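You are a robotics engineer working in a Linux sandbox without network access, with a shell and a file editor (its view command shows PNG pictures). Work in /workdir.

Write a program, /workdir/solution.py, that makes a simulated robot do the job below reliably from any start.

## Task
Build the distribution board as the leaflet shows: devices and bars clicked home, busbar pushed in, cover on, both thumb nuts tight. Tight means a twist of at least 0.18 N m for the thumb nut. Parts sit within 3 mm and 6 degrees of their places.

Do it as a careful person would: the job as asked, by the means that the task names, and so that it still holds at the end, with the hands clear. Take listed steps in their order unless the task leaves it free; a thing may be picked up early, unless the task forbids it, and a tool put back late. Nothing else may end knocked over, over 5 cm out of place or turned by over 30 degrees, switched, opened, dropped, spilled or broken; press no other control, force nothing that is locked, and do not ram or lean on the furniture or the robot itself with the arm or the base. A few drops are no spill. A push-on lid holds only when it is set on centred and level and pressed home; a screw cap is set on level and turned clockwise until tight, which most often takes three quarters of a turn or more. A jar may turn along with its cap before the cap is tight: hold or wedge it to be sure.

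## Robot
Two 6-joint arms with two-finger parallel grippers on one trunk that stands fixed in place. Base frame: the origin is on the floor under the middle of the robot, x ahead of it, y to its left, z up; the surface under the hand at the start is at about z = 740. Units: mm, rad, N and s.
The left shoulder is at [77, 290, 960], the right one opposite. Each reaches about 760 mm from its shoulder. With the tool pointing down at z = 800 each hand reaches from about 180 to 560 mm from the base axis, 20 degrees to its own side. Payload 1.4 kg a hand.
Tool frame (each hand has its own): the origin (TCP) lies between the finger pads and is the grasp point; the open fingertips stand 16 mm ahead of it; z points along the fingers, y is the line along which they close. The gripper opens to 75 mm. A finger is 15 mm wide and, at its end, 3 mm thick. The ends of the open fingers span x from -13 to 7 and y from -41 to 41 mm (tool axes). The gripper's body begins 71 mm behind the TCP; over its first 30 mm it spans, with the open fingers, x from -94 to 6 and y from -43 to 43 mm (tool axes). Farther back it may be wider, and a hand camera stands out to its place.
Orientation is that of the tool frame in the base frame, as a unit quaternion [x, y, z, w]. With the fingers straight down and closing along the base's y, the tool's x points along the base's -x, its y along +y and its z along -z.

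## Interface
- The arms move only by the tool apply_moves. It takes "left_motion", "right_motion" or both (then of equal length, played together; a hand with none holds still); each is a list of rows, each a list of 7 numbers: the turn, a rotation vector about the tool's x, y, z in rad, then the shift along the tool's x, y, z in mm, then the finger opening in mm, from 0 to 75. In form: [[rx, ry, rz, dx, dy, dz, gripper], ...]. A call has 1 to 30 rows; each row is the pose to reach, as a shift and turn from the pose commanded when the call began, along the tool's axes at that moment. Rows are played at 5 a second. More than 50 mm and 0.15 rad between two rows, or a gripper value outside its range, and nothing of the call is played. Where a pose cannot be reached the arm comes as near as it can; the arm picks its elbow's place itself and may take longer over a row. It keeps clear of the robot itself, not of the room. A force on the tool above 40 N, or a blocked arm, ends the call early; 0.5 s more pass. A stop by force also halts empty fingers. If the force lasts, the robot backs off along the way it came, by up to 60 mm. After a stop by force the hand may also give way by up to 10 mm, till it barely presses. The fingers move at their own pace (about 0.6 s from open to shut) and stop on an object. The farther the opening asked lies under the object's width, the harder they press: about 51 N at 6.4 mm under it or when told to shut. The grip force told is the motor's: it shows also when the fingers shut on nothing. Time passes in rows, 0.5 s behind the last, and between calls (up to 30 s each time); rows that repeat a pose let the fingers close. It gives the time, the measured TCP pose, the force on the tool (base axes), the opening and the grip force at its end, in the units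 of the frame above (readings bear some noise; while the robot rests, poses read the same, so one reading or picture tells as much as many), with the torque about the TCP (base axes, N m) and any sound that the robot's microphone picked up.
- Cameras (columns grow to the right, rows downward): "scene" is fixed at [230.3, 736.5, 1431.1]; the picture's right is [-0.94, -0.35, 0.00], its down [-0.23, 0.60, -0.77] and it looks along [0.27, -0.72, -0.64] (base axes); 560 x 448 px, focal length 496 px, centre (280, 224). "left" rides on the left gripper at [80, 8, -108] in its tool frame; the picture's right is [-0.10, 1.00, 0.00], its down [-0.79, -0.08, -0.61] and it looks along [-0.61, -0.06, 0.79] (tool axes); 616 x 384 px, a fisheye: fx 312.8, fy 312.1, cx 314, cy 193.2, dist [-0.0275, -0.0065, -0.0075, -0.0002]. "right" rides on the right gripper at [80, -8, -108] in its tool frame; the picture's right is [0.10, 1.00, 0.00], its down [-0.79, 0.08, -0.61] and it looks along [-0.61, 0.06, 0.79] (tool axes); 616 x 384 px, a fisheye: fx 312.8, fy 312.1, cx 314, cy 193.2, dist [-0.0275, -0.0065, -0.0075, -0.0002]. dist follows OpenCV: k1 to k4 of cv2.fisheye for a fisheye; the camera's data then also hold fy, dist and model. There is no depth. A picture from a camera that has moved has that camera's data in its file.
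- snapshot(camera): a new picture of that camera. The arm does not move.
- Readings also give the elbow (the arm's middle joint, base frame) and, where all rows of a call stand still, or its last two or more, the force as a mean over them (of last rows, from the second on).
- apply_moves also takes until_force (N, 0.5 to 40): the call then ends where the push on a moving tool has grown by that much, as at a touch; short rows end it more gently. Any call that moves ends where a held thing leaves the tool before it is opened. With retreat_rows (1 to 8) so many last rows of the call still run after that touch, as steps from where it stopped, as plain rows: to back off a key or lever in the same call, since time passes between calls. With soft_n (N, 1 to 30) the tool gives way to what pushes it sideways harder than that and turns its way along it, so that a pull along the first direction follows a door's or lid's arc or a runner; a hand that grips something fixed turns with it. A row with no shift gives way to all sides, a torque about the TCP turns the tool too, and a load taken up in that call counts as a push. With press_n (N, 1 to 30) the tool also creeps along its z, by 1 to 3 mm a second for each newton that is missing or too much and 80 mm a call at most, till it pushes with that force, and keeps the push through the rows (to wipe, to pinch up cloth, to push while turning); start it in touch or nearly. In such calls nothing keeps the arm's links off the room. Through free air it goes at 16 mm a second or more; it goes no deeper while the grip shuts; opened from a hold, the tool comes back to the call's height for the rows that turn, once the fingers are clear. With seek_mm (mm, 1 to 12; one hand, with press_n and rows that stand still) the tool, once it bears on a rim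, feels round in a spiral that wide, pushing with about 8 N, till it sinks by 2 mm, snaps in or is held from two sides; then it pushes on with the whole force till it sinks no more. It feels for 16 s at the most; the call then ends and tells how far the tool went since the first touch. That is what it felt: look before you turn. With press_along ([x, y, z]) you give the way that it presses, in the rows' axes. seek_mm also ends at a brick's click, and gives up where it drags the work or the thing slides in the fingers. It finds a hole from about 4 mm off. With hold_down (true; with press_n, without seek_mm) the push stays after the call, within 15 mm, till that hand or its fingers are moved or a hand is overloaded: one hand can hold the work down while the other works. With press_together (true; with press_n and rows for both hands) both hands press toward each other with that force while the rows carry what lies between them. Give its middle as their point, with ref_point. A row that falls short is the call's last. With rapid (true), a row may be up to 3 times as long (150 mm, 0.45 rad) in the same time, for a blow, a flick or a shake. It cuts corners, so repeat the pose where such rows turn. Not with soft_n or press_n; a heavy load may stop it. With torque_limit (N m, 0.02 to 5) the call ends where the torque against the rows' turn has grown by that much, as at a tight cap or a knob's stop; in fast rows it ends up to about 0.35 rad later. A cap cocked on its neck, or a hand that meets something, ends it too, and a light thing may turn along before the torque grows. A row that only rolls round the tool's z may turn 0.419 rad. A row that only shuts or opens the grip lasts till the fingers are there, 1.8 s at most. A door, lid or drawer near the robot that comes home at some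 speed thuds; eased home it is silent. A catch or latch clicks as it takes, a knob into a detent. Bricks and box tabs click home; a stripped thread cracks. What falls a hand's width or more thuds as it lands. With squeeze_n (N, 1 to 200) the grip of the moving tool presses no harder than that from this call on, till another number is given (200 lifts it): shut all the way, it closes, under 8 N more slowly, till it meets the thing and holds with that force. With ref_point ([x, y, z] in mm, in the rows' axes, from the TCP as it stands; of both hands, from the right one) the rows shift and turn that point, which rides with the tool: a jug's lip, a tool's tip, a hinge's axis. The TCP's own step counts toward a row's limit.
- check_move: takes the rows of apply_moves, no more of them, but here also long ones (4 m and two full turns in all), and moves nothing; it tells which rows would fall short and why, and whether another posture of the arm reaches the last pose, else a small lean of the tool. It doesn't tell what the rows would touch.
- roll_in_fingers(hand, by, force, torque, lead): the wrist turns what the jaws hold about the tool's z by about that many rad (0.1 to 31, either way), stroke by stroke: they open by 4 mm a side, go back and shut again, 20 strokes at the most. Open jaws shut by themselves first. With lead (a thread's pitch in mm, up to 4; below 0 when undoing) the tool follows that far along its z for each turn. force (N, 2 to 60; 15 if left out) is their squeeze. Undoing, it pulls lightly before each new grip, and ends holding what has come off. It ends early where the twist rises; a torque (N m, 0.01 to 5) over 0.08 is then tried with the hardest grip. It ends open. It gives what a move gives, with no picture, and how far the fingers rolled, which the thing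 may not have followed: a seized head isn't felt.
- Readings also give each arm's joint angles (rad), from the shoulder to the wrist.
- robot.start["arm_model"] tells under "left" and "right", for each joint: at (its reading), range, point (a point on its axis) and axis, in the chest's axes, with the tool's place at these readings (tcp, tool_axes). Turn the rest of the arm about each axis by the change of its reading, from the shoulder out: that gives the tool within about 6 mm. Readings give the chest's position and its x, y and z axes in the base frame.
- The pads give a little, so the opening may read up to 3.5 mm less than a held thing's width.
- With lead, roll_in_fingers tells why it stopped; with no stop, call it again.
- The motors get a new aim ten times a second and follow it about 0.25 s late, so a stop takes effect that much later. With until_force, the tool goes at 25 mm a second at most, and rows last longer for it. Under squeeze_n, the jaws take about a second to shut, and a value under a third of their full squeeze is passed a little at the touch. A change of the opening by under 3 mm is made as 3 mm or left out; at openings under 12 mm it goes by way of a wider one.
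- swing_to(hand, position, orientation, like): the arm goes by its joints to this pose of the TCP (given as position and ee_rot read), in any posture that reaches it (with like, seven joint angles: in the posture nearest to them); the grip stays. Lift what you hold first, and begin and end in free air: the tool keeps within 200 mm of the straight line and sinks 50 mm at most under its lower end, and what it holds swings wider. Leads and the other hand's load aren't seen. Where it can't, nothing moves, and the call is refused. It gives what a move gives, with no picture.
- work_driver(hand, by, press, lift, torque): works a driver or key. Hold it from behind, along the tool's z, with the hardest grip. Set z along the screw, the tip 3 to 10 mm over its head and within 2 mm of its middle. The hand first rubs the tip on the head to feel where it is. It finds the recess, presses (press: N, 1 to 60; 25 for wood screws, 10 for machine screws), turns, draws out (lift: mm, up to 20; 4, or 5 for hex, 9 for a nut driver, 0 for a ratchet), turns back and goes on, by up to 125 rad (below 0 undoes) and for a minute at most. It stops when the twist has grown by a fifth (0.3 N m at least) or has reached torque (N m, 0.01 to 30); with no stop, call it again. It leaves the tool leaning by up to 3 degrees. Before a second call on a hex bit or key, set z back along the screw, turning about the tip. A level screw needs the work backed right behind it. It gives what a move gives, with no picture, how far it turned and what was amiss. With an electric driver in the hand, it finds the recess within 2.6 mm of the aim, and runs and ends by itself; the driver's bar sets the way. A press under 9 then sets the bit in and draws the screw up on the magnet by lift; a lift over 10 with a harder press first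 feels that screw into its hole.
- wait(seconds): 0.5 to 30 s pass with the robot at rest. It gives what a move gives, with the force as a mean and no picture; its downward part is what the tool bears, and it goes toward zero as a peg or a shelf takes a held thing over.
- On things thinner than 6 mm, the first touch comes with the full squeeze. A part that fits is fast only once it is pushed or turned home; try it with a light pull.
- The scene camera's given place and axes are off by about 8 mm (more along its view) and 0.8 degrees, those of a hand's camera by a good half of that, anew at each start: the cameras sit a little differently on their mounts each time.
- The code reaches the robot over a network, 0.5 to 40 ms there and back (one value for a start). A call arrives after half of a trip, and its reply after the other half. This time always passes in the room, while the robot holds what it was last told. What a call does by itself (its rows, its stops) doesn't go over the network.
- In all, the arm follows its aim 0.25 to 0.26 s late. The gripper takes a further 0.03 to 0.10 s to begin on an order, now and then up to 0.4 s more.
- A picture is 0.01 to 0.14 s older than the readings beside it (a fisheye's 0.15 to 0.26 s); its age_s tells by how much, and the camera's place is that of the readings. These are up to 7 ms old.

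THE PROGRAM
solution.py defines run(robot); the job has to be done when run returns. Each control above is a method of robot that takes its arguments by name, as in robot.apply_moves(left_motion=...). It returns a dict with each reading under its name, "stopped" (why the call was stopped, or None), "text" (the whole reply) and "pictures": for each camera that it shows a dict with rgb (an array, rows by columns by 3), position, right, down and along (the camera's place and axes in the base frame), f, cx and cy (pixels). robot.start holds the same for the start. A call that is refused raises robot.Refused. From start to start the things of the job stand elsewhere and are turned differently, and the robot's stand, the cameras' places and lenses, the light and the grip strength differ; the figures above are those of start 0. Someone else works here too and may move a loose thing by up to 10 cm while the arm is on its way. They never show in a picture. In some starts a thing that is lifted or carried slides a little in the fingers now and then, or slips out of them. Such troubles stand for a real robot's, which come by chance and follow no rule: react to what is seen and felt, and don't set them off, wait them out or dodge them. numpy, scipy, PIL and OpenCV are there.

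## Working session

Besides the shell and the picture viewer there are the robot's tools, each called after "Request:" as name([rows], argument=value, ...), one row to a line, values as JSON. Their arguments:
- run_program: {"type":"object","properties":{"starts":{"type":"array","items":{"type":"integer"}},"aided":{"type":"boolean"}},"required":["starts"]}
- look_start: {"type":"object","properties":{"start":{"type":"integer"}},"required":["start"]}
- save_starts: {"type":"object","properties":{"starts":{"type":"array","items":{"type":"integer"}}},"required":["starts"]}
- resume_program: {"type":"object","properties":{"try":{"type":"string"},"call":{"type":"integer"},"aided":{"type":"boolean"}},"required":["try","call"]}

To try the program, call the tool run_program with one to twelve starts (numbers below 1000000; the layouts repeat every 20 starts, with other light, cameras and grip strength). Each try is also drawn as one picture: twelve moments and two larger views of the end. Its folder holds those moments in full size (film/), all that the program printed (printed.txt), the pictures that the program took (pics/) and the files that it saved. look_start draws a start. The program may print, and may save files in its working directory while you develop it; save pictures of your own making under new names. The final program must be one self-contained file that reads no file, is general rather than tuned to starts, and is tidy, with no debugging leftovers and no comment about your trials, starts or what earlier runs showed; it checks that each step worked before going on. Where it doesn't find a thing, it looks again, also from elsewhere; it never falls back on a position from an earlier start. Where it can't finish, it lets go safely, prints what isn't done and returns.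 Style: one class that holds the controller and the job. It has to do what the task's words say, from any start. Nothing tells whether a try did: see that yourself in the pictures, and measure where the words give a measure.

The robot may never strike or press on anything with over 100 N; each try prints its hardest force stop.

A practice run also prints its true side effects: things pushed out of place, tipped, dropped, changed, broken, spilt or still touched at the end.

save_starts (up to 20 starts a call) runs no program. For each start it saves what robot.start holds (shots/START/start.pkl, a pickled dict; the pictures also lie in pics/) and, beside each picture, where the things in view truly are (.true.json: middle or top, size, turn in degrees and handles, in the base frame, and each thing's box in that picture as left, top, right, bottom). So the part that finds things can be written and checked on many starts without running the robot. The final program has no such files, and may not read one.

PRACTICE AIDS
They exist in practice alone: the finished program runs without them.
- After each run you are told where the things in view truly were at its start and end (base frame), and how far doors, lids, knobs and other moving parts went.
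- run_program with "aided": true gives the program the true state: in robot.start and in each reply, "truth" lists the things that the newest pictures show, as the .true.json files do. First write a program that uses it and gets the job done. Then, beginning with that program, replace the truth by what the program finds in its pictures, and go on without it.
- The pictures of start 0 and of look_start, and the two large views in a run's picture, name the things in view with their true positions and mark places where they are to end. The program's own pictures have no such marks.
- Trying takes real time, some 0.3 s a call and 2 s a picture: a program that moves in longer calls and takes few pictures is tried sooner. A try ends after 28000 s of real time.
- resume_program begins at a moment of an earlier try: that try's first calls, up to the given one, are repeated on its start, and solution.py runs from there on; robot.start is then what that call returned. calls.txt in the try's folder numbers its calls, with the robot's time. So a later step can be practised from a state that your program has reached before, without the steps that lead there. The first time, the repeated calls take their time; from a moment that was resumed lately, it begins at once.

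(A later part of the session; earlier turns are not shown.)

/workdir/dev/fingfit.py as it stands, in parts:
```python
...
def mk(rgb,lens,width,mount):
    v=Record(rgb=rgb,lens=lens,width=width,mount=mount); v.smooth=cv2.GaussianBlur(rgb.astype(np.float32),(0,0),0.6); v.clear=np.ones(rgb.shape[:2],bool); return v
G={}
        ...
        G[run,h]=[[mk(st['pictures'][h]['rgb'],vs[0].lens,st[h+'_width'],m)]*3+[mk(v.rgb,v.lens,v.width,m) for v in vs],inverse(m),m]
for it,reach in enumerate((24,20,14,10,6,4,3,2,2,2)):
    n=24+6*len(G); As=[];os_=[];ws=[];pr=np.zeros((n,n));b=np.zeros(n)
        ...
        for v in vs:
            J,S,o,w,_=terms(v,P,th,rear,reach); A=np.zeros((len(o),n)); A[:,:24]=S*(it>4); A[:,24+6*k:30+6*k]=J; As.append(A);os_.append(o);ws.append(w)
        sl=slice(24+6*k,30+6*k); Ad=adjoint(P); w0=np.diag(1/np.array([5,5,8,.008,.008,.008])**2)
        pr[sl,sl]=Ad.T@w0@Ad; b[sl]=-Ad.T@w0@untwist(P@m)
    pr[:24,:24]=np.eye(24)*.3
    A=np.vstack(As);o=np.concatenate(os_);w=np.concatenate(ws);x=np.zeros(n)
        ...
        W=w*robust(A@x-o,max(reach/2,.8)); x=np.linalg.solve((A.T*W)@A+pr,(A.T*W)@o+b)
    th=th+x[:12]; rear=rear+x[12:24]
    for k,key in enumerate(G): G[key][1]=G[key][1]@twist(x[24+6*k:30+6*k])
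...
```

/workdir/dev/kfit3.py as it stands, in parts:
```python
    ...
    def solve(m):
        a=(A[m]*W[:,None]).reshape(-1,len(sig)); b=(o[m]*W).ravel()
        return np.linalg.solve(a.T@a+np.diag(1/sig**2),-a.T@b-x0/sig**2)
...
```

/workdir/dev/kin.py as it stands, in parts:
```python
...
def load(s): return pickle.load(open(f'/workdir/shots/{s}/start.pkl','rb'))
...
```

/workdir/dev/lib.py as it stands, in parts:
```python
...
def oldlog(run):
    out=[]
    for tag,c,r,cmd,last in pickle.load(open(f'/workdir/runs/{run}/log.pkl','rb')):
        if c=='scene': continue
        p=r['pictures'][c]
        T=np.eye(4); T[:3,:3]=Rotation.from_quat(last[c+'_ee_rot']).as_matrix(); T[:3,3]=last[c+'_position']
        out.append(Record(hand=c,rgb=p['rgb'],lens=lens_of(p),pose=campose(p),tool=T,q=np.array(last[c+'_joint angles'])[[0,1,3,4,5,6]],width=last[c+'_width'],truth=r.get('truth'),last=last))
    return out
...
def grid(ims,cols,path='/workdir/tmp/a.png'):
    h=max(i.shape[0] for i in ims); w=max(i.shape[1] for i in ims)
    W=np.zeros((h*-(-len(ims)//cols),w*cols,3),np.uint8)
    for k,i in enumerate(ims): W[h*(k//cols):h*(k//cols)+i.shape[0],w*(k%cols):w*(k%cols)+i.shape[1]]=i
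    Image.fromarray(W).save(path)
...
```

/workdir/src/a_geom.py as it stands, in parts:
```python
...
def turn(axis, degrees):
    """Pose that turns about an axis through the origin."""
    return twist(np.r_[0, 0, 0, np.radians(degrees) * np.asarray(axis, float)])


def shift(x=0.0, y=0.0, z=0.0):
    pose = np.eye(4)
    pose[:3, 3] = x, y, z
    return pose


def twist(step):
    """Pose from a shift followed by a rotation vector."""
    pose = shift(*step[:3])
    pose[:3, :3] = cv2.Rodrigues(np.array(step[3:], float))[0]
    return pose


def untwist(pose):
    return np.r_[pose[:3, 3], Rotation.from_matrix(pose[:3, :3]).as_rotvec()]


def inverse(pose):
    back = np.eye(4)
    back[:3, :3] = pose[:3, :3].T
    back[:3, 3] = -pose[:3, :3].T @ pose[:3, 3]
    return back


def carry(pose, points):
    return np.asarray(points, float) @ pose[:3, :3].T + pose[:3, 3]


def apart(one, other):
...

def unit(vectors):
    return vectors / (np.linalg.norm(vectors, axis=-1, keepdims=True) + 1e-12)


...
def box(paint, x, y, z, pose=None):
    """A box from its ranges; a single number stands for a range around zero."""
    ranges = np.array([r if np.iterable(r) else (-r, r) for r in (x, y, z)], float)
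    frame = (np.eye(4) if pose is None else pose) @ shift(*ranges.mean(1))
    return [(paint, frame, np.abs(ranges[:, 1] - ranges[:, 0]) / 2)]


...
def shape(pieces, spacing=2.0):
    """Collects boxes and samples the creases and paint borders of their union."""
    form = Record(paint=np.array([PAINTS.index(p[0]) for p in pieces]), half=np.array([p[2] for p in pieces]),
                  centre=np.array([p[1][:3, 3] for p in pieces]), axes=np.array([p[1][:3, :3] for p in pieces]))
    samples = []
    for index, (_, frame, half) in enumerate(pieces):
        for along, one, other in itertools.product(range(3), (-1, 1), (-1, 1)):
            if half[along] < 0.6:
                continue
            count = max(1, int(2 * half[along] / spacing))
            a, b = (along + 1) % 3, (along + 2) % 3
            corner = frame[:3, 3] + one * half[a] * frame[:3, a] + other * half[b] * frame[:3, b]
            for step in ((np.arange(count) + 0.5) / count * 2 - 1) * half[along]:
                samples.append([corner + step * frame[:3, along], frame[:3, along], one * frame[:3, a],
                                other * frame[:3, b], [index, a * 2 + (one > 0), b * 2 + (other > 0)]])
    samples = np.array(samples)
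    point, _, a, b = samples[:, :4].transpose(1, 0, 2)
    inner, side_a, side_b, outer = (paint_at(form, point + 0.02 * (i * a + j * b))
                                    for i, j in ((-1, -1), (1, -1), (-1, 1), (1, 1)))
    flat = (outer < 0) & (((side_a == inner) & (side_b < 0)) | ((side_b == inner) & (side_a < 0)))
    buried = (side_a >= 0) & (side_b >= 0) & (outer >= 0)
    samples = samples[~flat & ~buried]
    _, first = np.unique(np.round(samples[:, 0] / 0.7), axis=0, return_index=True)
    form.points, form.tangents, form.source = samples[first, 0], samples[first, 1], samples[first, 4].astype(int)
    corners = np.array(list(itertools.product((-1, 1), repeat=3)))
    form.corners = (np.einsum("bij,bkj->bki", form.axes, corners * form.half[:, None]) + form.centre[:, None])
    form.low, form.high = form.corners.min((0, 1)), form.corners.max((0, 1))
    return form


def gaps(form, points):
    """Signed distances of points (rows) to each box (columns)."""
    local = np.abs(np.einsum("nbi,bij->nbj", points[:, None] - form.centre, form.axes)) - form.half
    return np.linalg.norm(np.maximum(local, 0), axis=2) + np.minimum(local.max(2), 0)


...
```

```bash
cd /workdir/dev && python - <<'E'
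s=open('fingfit.py').read()
s=s.replace("A[:,:24]=S*(it>4);","A[:,:24]=S*(it>4); A[:,23]=S[:,:12].sum(1)*(it>4)*.5*v.shut;")
s=s.replace("v=Record(rgb=rgb,","v=Record(shut=width<1,rgb=rgb,")
s=s.replace("th=th+x[:12]; rear=rear+x[12:24]","th=th+x[:12]; rear[:11]+=x[12:23]; rear[11]=rear[10]-4.2\n    for key in G:\n        for v in G[key][0]:\n            if v.shut: v.width+=x[23]")
s=s.replace("pr[:24,:24]=np.eye(24)*.3","pr[:24,:24]=np.eye(24)*.03").replace("3,2,2,2)","3,2,2,2,2,2,2,2)")
open('fingfit2.py','w').write(s)
E
python fingfit2.py | tail -17
```

```text
0.2211359584559046 0.803850468742597
0.221205961582018 0.8037769237995696
[ 2.05  2.86  3.91  4.97  6.04  7.03  9.25 11.81 14.3  16.81 19.31 21.8 ] [ -7.    -7.05 -12.37 -17.77 -21.73 -25.58 -29.55 -33.46 -37.7  -41.97 -46.38 -50.58]
('007_start1', 'right') [-0.39 -0.79  9.32 -0.17  0.23  0.45] [75.0, np.float64(-1.7603259600740562), np.float64(-1.7603259600740562)]
('007_start1', 'left') [ 1.23  1.52 -0.32 -0.01  0.49 -0.35] [75.0, np.float64(-1.7603259600740562), np.float64(-1.7603259600740562)]
('007_start5', 'right') [ 0.31 -2.59 -2.79  0.09  0.39  0.54] [74.9, np.float64(-1.7603259600740562), np.float64(-1.7603259600740562)]
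('007_start5', 'left') [-6.68 -6.65  7.45  0.55  0.17  0.19] [74.9, np.float64(-1.7603259600740562), np.float64(-1.7603259600740562)]
('007_start18', 'right') [-3.24  1.47 12.37 -0.02 -0.13  0.1 ] [75.0, np.float64(-1.7603259600740562), np.float64(-1.7603259600740562)]
('007_start18', 'left') [ 2.04 -6.32 15.65 -0.05  0.38  0.26] [75.0, np.float64(-1.7603259600740562), np.float64(-1.7603259600740562)]
('007_start19', 'right') [ 1.42  3.32  4.43 -0.34  0.56 -0.24] [74.9, np.float64(-1.7603259600740562), np.float64(-1.7603259600740562)]
('007_start19', 'left') [-3.12  0.68  7.2   0.31  0.58 -0.53] [74.9, np.float64(-1.7603259600740562), np.float64(-1.7603259600740562)]
('006_start3', 'right') [-4.64 -0.69 -1.47  0.39 -0.02  0.  ] [75.0, 75.0, 55.0]
('006_start3', 'left') [-0.07 -3.38 -0.66  0.01 -0.18  0.21] [75.0, np.float64(-1.7603259600740562), np.float64(-1.7603259600740562)]
[[  -0.1    -0.79   -0.61   80.04]
 [   1.     -0.08   -0.06    7.11]
 [   0.     -0.61    0.79 -107.93]
 [   0.      0.      0.      1.  ]]
```

```bash
cd /workdir/dev && cat > t1.py <<'E'
from lib import *
L=pickle.load(open('../runs/004_start0/log.pkl','rb'))
print([(i,e[0],e[1][0]) for i,e in enumerate(L)])
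V=oldlog('004_start0')
grid([cv2.resize(v.rgb[::-1,::-1],None,fx=0.62,fy=0.62,interpolation=cv2.INTER_AREA) for v in V[7:]],4)
print(len(V))
for t in V[0].truth: print(t)
E
python t1.py
```

```text
[(0, '[480, -55, 745]', 'r'), (1, '[480, -55, 745]', 'r'), (2, '[480, -55, 745]', 'r'), (3, '[480, -140, 745]', 'r'), (4, '[480, -140, 745]', 'r'), (5, '[480, 30, 745]', 'r'), (6, '[530, -120, 745]', 'r'), (7, '[332, -146, 747]', 'r'), (8, '[332, -146, 747]', 'r'), (9, '[242, -192, 747]', 'r'), (10, '[242, -192, 747]', 'r'), (11, '[341, -409, 747]', 'r'), (12, '[341, -409, 747]', 'r'), (13, '[386, -252, 747]', 'r'), (14, '[546, -283, 747]', 'r'), (15, '[328, -39, 757]', 'r'), (16, '[328, -39, 757]', 'r'), (17, '[480, -55, 745]', 'l'), (18, '[350, 192, 780]', 'l'), (19, '[350, 192, 780]', 'l'), (20, '[389, 286, 780]', 'l'), (21, '[457, 382, 760]', 'l'), (22, '[457, 382, 760]', 'l'), (23, '[457, 382, 760]', 'l'), (24, '[624, 142, 747]', 'l'), (25, '', 's')]
25
{'name': 'comb busbar', 'centre': [634.0, -9.0, 747.0], 'size': [126.0, 40.0, 14.0], 'yaw': -99.0, 'tilt': 0, 'foot_top_z': [740.0, 754.0]}
{'name': 'board cover', 'centre': [593.0, -426.0, 751.0], 'size': [294.0, 116.0, 23.0], 'yaw': 4.0, 'tilt': 0, 'foot_top_z': [740.0, 763.0]}
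{'name': 'main switch', 'centre': [457.0, 382.0, 758.0], 'size': [36.0, 76.0, 75.0], 'yaw': 11.0, 'tilt': 90, 'foot_top_z': [740.0, 775.0]}
{'name': 'earth leakage breaker', 'centre': [328.0, -39.0, 758.0], 'size': [36.0, 76.0, 75.0], 'yaw': 179.0, 'tilt': 90, 'foot_top_z': [740.0, 775.0]}
{'name': 'circuit breaker', 'centre': [635.0, 300.0, 777.0], 'size': [18.0, 76.0, 75.0], 'yaw': -114.0, 'tilt': 0, 'foot_top_z': [740.0, 815.0]}
{'name': 'circuit breaker', 'centre': [533.0, 124.0, 777.0], 'size': [18.0, 76.0, 75.0], 'yaw': -89.0, 'tilt': 0, 'foot_top_z': [740.0, 815.0]}
{'name': 'circuit breaker', 'centre': [350.0, 192.0, 777.0], 'size': [18.0, 76.0, 75.0], 'yaw': -97.0, 'tilt': 0, 'foot_top_z': [740.0, 815.0]}
{'name': 'circuit breaker', 'centre': [389.0, 286.0, 777.0], 'size': [18.0, 76.0, 75.0], 'yaw': -90.0, 'tilt': 0, 'foot_top_z': [740.0, 815.0]}
{'name': 'circuit breaker', 'centre': [349.0, 122.0, 777.0], 'size': [18.0, 76.0, 75.0], 'yaw': -84.0, 'tilt': 0, 'foot_top_z': [740.0, 815.0]}
{'name': 'circuit breaker', 'centre': [495.0, 176.0, 777.0], 'size': [18.0, 76.0, 75.0], 'yaw': -61.0, 'tilt': 0, 'foot_top_z': [740.0, 815.0]}
{'name': 'arrester socket', 'centre': [341.0, -409.0, 749.0], 'size': [18.0, 76.0, 62.0], 'yaw': 178.0, 'tilt': 90, 'foot_top_z': [740.0, 758.0]}
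{'name': 'end stop', 'centre': [242.0, -192.0, 745.0], 'size': [10.0, 52.0, 34.0], 'yaw': -166.0, 'tilt': 90, 'foot_top_z': [740.0, 750.0]}
{'name': 'arrester cartridge', 'centre': [332.0, -146.0, 747.0], 'size': [13.0, 34.0, 32.0], 'yaw': -19.0, 'tilt': 90, 'foot_top_z': [740.0, 753.0]}
{'name': 'neutral bar', 'centre': [546.0, -283.0, 747.0], 'size': [56.0, 14.0, 22.0], 'yaw': -140.0, 'tilt': 90, 'foot_top_z': [740.0, 754.0]}
{'name': 'earth bar', 'centre': [624.0, 142.0, 747.0], 'size': [56.0, 14.0, 22.0], 'yaw': 73.0, 'tilt': 90, 'foot_top_z': [740.0, 754.0]}
{'name': 'thumb nut', 'centre': [386.0, -252.0, 746.0], 'size': [26.0, 26.0, 13.0], 'yaw': -71.0, 'tilt': 0, 'foot_top_z': [740.0, 753.0]}
```

View /workdir/tmp/a.png

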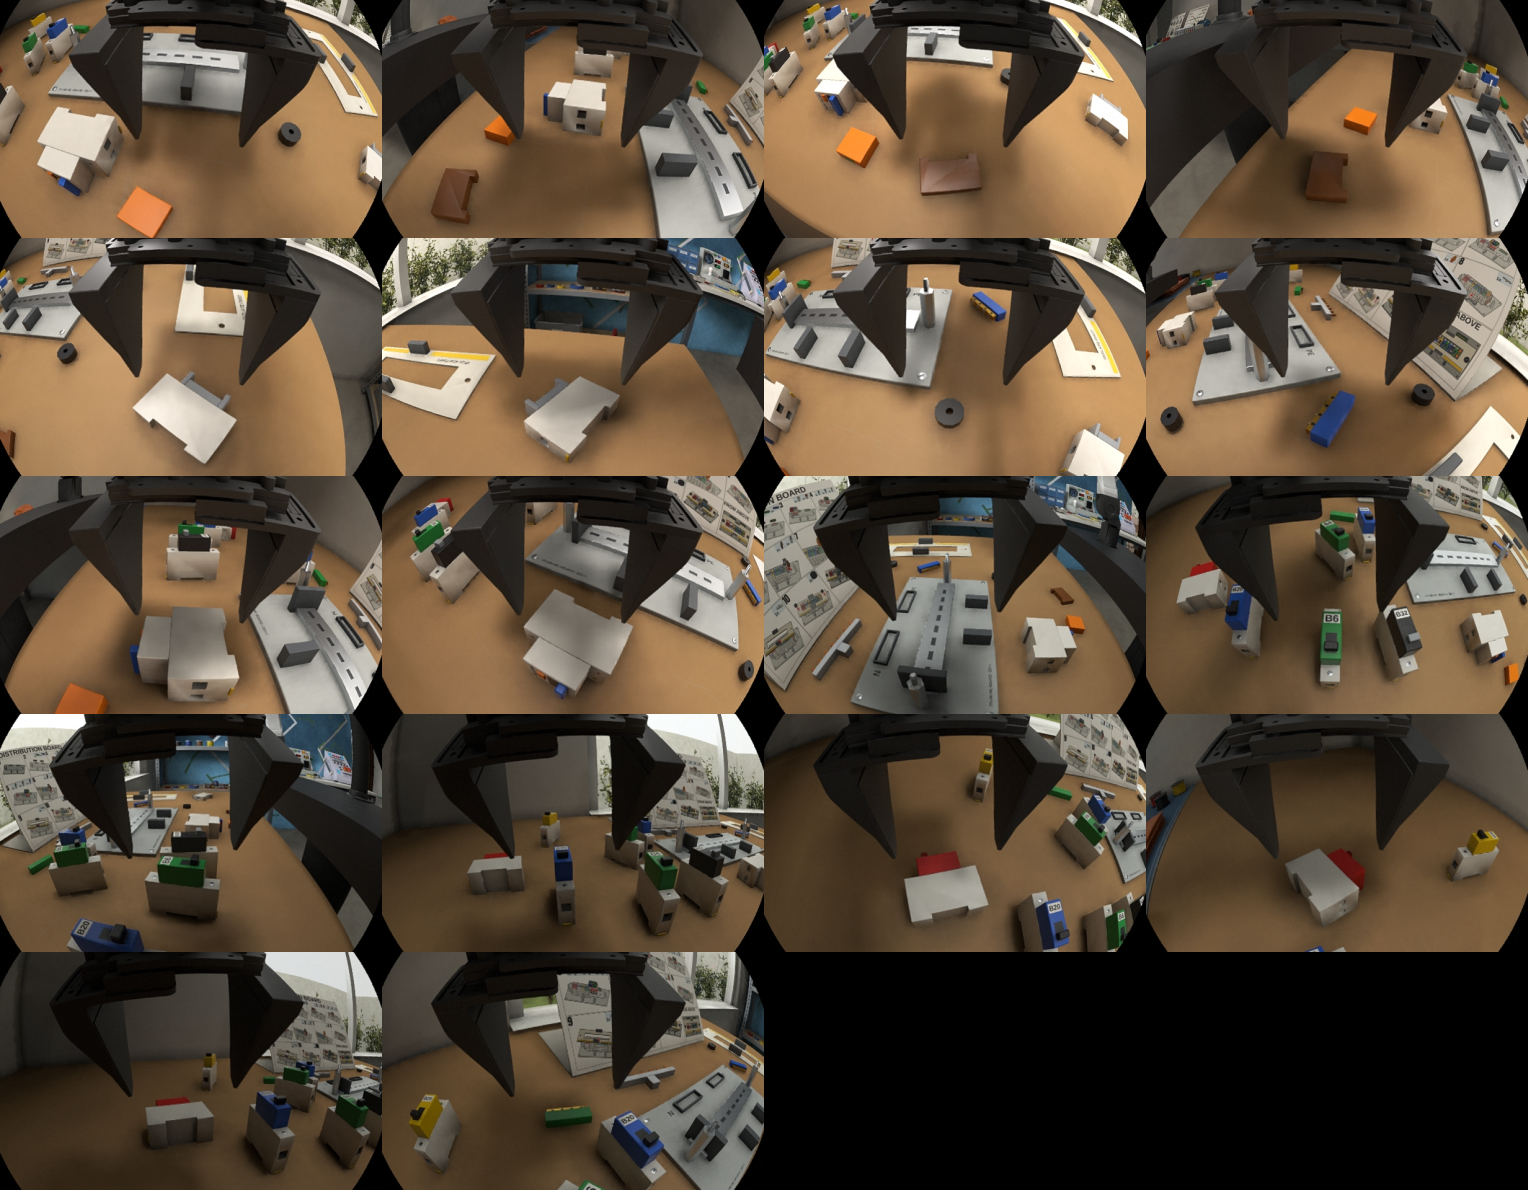

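```bash
cd /workdir
cat > src/d_arm.py <<'E'
# ---------------------------------------------------------------- the arm
# Its angles are: heading, shoulder, elbow, wrist pitch, wrist sway and roll.

JOINTS = [0, 1, 3, 4, 5, 6]
# How far the readings may be off: joint offsets, sag of shoulder, pitch and sway, the arm's foot, the tool.
ERROR_SPREAD = np.r_[np.radians([1.0, 0.7, 0.7, 4.0, 1.5, 4.0, 0.4, 0.5, 0.5]),
                     2.0, 2.0, 4.0, np.radians([0.5, 0.5, 0.01]), 1.5, 1.5, 2.0, np.radians([0.5, 0.5, 0.5])]


def chain_of(model, chest):
    """The measures and angle limits of an arm from the robot's model of it."""
    point, axis = np.array(model["point"])[JOINTS] + chest, np.array(model["axis"])[JOINTS]
    tool = frame(np.transpose(model["tool_axes"]), model["tcp"] + chest)
    wrist = point[5] + axis[5] * (axis[5] @ (point[4] - point[5]))
    chain = Record(foot=np.r_[point[0, :2], point[1, 2]], lead=np.linalg.norm((point[1] - point[0])[:2]),
                   links=np.linalg.norm(np.diff([*point[1:4], wrist], axis=0), axis=1),
                   wrist=carry(inverse(tool), wrist))
    angles = angles_of(chain, tool)
    nudged = tool_pose(chain, angles + 0.01 * np.eye(6))
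    sense = np.sign((untwist(nudged @ inverse(tool))[:, 3:] * axis).sum(1))
    travel = np.array(model["range"])[JOINTS] - np.array(model["at"])[JOINTS, None]
    chain.limits = np.sort(angles[:, None] + sense[:, None] * travel).T
    return chain


def joint_points(chain, angles):
    """Places of shoulder, elbow, pitch joint and wrist."""
    heading, slopes = angles[..., :1], np.cumsum(angles[..., 1:4], -1)[..., None]
    outward = np.cos(heading) * X + np.sin(heading) * Y
    links = chain.links[:, None] * (np.sin(slopes) * outward[..., None, :] + np.cos(slopes) * Z)
    return np.cumsum(np.concatenate([(chain.foot + chain.lead * outward)[..., None, :], links], -2), -2)


def tool_pose(chain, angles):
    points = joint_points(chain, angles)
    heading, sway, roll = angles[..., :1], angles[..., 4:5], angles[..., 5:]
    side, link = np.cos(heading) * Y - np.sin(heading) * X, unit(points[..., 3, :] - points[..., 2, :])
    back, ahead = np.cross(side, link), np.cos(sway) * link + np.sin(sway) * side
    front = np.cos(roll) * back + np.sin(roll) * np.cross(ahead, back)
    pose = np.zeros(angles.shape[:-1] + (4, 4)) + np.eye(4)
    pose[..., :3, :3] = np.stack([front, np.cross(ahead, front), ahead], -1)
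    pose[..., :3, 3] = points[..., 3, :] - pose[..., :3, :3] @ chain.wrist
    return pose


def angles_of(chain, pose):
    """The inverse of tool_pose; out of reach the arm comes out stretched."""
    wrist = pose[..., :3, :3] @ chain.wrist + pose[..., :3, 3] - chain.foot
    front, ahead = pose[..., :3, 0], pose[..., :3, 2]
    outward = unit(wrist * (1, 1, 0))
    side = np.cross(Z, outward)
    link = unit(ahead - dot(ahead, side)[..., None] * side)
    joint = wrist - chain.links[2] * link
    far, high, (upper, fore) = dot(joint, outward) - chain.lead, joint[..., 2], chain.links[:2]
    elbow = np.arccos(np.clip((far ** 2 + high ** 2 - upper ** 2 - fore ** 2) / (2 * upper * fore), -1, 1))
    shoulder = np.arctan2(far, high) - np.arctan2(fore * np.sin(elbow), upper + fore * np.cos(elbow))
    pitch = np.pi - np.arctan2(dot(link, outward), -link[..., 2]) - shoulder - elbow
    back = np.cross(side, link)
    return np.stack([np.arctan2(outward[..., 1], outward[..., 0]), shoulder, elbow, pitch,
                     np.arcsin(dot(ahead, side)), np.arctan2(dot(front, np.cross(ahead, back)), dot(front, back))], -1)


def slack(chain, angles):
    """Radians to the nearest joint limit; a nearly stretched elbow counts as one."""
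    room = np.minimum(angles - chain.limits[0], chain.limits[1] - angles).min(-1)
    return np.minimum(room, angles[..., 2] - 0.42)


def joint_errors(errors, angles):
    loads = np.sin([angles[..., 1] - 0.6, angles[..., 1:4].sum(-1), angles[..., 4]])
    return errors[:6] + np.moveaxis(loads, 0, -1) * errors[6:9] @ np.eye(6)[[1, 3, 4]]


def foot_error(chain, errors):
    return shift(*chain.foot) @ twist(errors[9:15]) @ shift(*-chain.foot)


def true_pose(chain, errors, angles):
    """Where the tool really is when the motors read these angles."""
    return foot_error(chain, errors) @ tool_pose(chain, angles + joint_errors(errors, angles)) @ twist(errors[15:])


def motor_angles(chain, errors, pose):
    """The inverse of true_pose."""
    angles = angles_of(chain, inverse(foot_error(chain, errors)) @ pose @ inverse(twist(errors[15:])))
    return angles - joint_errors(errors, angles - joint_errors(errors, angles))


def calibrate(arms, board):
    """Fits both arms' errors to their sightings of the board, and returns the board's pose."""
    size = len(ERROR_SPREAD)
    for _ in range(4):
        matrix = np.diag(np.r_[1e-4, 1e-4, 1, np.tile(ERROR_SPREAD ** -2, len(arms))])
        pull = -np.concatenate([np.zeros(3)] + [arm.errors / ERROR_SPREAD ** 2 for arm in arms])
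        for number, arm in enumerate(arms):
            if not arm.sightings:
                continue
            angles, seen, whiten = (np.array(column) for column in zip(*arm.sightings))

            def misses(errors, pose):
                steps = untwist(inverse(pose) @ true_pose(arm.chain, errors, angles) @ arm.mount @ seen)
                return (whiten @ steps[..., None])[..., 0]

            miss = misses(arm.errors, board)
            slopes = np.stack([misses(arm.errors, board @ twist(step)) - miss for step in 1e-4 * np.eye(6)[[0, 1, 5]]]
                              + [misses(arm.errors + step, board) - miss for step in 1e-4 * np.eye(size)], -1) / 1e-4
            weighted = slopes / np.sqrt(1 + dot(miss, miss) / 25)[:, None, None]
            rows = np.r_[0:3, 3 + number * size + np.arange(size)]
            matrix[np.ix_(rows, rows)] += np.einsum("nki,nkj->ij", weighted, slopes)
            pull[rows] -= np.einsum("nki,nk->i", weighted, miss)
        step = np.linalg.solve(matrix, pull)
        board = board @ twist([step[0], step[1], 0, 0, 0, step[2]])
        for arm, change in zip(arms, step[3:].reshape(-1, size)):
            arm.errors = arm.errors + change
    return board


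# ---------------------------------------------------------------- keeping clear of things


def finger_balls(opening):
    """Points (x, y, z, 0) on both fingers."""
    depths = np.r_[16:-12:-4.0, -14:-66:-8.0]
    rear, thick = (np.interp(-depths, -FINGER[:, 0], FINGER[:, column]) for column in (1, 2))
    return np.array([(x, side * (opening / 2 + y), z, 0) for side in (-1, 1) for z, r, t in zip(depths, rear, thick)
                     for x in np.linspace(r, FINGER_FRONT, 3 + int(-r / 12)) for y in (0, t)])


def hand_balls(camera):
    """Balls (x, y, z, radius) that cover the gripper's body, its motor and the camera."""
    body = [(x, y, z, 10) for x in np.linspace(-85, -5, 6) for y in np.linspace(-35, 35, 5) for z in (-73, -88)]
    motor = [(-44, 0, z, 32) for z in (-115, -140)]
    return np.array(body + motor + [(90, camera[1], -114, 23), (62, 0, -118, 12), (40, 0, -118, 12), (15, 0, -118, 12)])


def arm_balls(chain, angles):
    """Balls in the base frame that cover the forearm and the wrist."""
    points = joint_points(chain, angles)
    blend = np.array([[0, 1, 0, 0], [0, 0.7, 0.3, 0], [0, 0.45, 0.55, 0], [0, 0.2, 0.8, 0], [0, 0, 1, 0], [0, 0, 0, 1]])
    return np.c_[blend @ points, [45, 40, 40, 40, 45, 55]]


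def solids_of(items):
    """All the solid boxes of some (shape, pose) pairs."""
    return Record(centre=np.vstack([carry(pose, form.centre[form.solid]) for form, pose in items]),
                  axes=np.vstack([pose[:3, :3] @ form.axes[form.solid] for form, pose in items]),
                  half=np.vstack([form.half[form.solid] for form, _ in items]))


def clearance(solids, balls, enough=25.0):
    """The least gap between balls and solids, if it is less than enough."""
    low, high = (balls[:, :3] - balls[:, 3:]).min(0), (balls[:, :3] + balls[:, 3:]).max(0)
    extent = (np.abs(solids.axes) @ solids.half[..., None])[..., 0] + enough
    near = ((solids.centre + extent > low) & (solids.centre - extent < high)).all(1)
    if not near.any():
        return enough
    nearby = Record(centre=solids.centre[near], axes=solids.axes[near], half=solids.half[near])
    return min(enough, (gaps(nearby, balls[:, :3]) - balls[:, 3:]).min())
E
python - <<'E'
s=open('/workdir/src/a_geom.py').read()
old=s[s.index("def untwist"):s.index("def carry")]
new='''def untwist(pose):
    return np.concatenate([pose[..., :3, 3], Rotation.from_matrix(pose[..., :3, :3]).as_rotvec()], -1)


def frame(axes, origin):
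    pose = shift(*origin)
    pose[:3, :3] = Rotation.from_matrix(axes).as_matrix()
    return pose


def inverse(pose):
    return np.linalg.inv(pose)


'''
s=s.replace(old,new)
s=s.replace('''def unit(vectors):''','''def dot(one, other):
    return (one * other).sum(-1)


def unit(vectors):''')
s=s.replace('''    frame = (np.eye(4) if pose is None else pose) @ shift(*ranges.mean(1))
    return [(paint, frame, np.abs''','''    middle = (np.eye(4) if pose is None else pose) @ shift(*ranges.mean(1))
    return [(paint, middle, np.abs''')
s=s.replace("(_, frame, half) in enumerate","(_, pose, half) in enumerate")
s=s.replace('''            corner = frame[:3, 3] + one * half[a] * frame[:3, a] + other * half[b] * frame[:3, b]''','''            corner = pose[:3, 3] + one * half[a] * pose[:3, a] + other * half[b] * pose[:3, b]''')
s=s.replace('''[corner + step * frame[:3, along], frame[:3, along], one * frame[:3, a],
                                other * frame[:3, b],''','''[corner + step * pose[:3, along], pose[:3, along], one * pose[:3, a],
                                other * pose[:3, b],''')
s=s.replace('''    form.low, form.high = form.corners.min((0, 1)), form.corners.max((0, 1))
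''','''    form.low, form.high = form.corners.min((0, 1)), form.corners.max((0, 1))
    form.solid = form.half.min(1) > 0.3
''')
s=s.replace('''    local = np.abs(np.einsum("nbi,bij->nbj", points[:, None] - form.centre, form.axes)) - form.half
    return np.linalg.norm(np.maximum(local, 0), axis=2) + np.minimum(local.max(2), 0)''','''    local = np.abs(points @ form.axes.T.swapaxes(1, 2).swapaxes(1, 2) - (form.centre[:, None] @ form.axes).T) - form.half.T[:, None]
    return np.sqrt((np.maximum(local, 0) ** 2).sum(0)) + np.minimum(local.max(0), 0)''').replace(".swapaxes(1, 2).swapaxes(1, 2)","")
open('/workdir/src/a_geom.py','w').write(s)
E
cd dev && cat > t1.py <<'E'
from lib import *
import time
F=shape(box('white',3,4,5,shift(1,2,3)@turn(unit(np.array([1,2,3.])),40))+box('red',1,1,1))
p=np.random.randn(5,3)*5
local = np.abs(np.einsum("nbi,bij->nbj", p[:, None] - F.centre, F.axes)) - F.half
print(np.linalg.norm(np.maximum(local, 0), axis=2) + np.minimum(local.max(2), 0)-gaps(F,p))
st=pickle.load(open('../shots/1/start.pkl','rb'))
V=oldlog('007_start1')
res=pickle.load(open('../tmp/B007b.pkl','rb'))
arms=[]
for h in ('left','right'):
    c=chain_of(st['arm_model'][h],np.array(st['chest position'])); print(c.foot,c.lead,c.links,c.wrist,c.limits)
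    vs=[(i,v) for i,v in enumerate(V) if v.hand==h]
    A=angles_of(c,np.array([v.tool for i,v in vs])); print((A-[v.q for i,v in vs])[:2], np.abs(tool_pose(c,A)-[v.tool for i,v in vs]).max())
    Wt=np.diag(1/np.r_[.8,.8,.8,np.radians([.12]*3)])
    arms.append(Record(chain=c,errors=np.zeros(21),mount=inverse(vs[0][1].tool)@vs[0][1].pose@shift(0,0,7*(h=='right')),sightings=[(a,res['007_start1',i][0],Wt) for a,(i,v) in zip(A,vs) if ('007_start1',i) in res]))
t=time.time(); B=calibrate(arms,shift(500,-30,748)@turn(Z,-90)); B=calibrate(arms,B); print(time.time()-t,B)
for a in arms:
    print(a.errors/ERROR_SPREAD); A,S,_=map(np.array,zip(*a.sightings))
    print(np.sqrt((untwist(inverse(B)@true_pose(a.chain,a.errors,A)@a.mount@S)**2).mean(0))*[1,1,1,57,57,57], np.abs(motor_angles(a.chain,a.errors,true_pose(a.chain,a.errors,A))-A).max())
print(len(finger_balls(40)),len(hand_balls([0,8,0])))
E
python t1.py
```

```text
[[0. 0.]
 [0. 0.]
 [0. 0.]
 [0. 0.]
 [0. 0.]]
[ 60.  300.  959.8] 19.94016048079853 [264.   252.19  74.02] [ -44.03    0.03 -166.25] [[-3.02 -1.54 -0.21 -1.3  -1.54 -2.06]
 [ 2.58  2.06  2.81  1.78  1.54  2.06]]
[[-1.98 -0.   -0.24  0.24 -1.57  3.03]
 [-1.99 -0.   -0.24  0.24 -1.57 -1.28]] 1.1652900866465643e-10
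[  60.  -300.   959.8] 19.952944644838777 [264.02 252.14  74.  ] [ -44.02   -0.07 -166.3 ] [[-2.58 -1.54 -0.21 -1.3  -1.54 -2.06]
 [ 3.02  2.06  2.81  1.78  1.54  2.06]]
[[ 0.    0.01 -0.25  0.25 -2.42 -0.  ]
 [ 0.   -0.   -0.24  0.24 -1.61  0.  ]] 8.913048077374697e-11
0.0964045524597168 [[ -0.03   1.     0.   490.05]
 [ -1.    -0.03   0.   -43.77]
 [  0.     0.     1.   748.  ]
 [  0.     0.     0.     1.  ]]
[-1.52  0.53  0.57 -0.44 -0.61 -1.14 -0.08  0.59 -0.96 -0.58  2.2   0.81  0.17 -0.94 -0.02 -0.68  2.1  -0.44 -0.57 -0.04 -0.68]
[1.43 0.76 1.16 0.17 0.16 0.11] 1.1983360967970924e-06
[-1.51  1.24 -0.35  0.96 -0.37  0.74  0.4   1.51 -0.86  0.58 -2.2  -0.17 -0.57 -1.32 -0.02 -0.88 -0.06  0.54 -0.76 -1.02  0.11]
[0.82 0.55 0.39 0.15 0.09 0.13] 1.3377114782109345e-05
304 66
```

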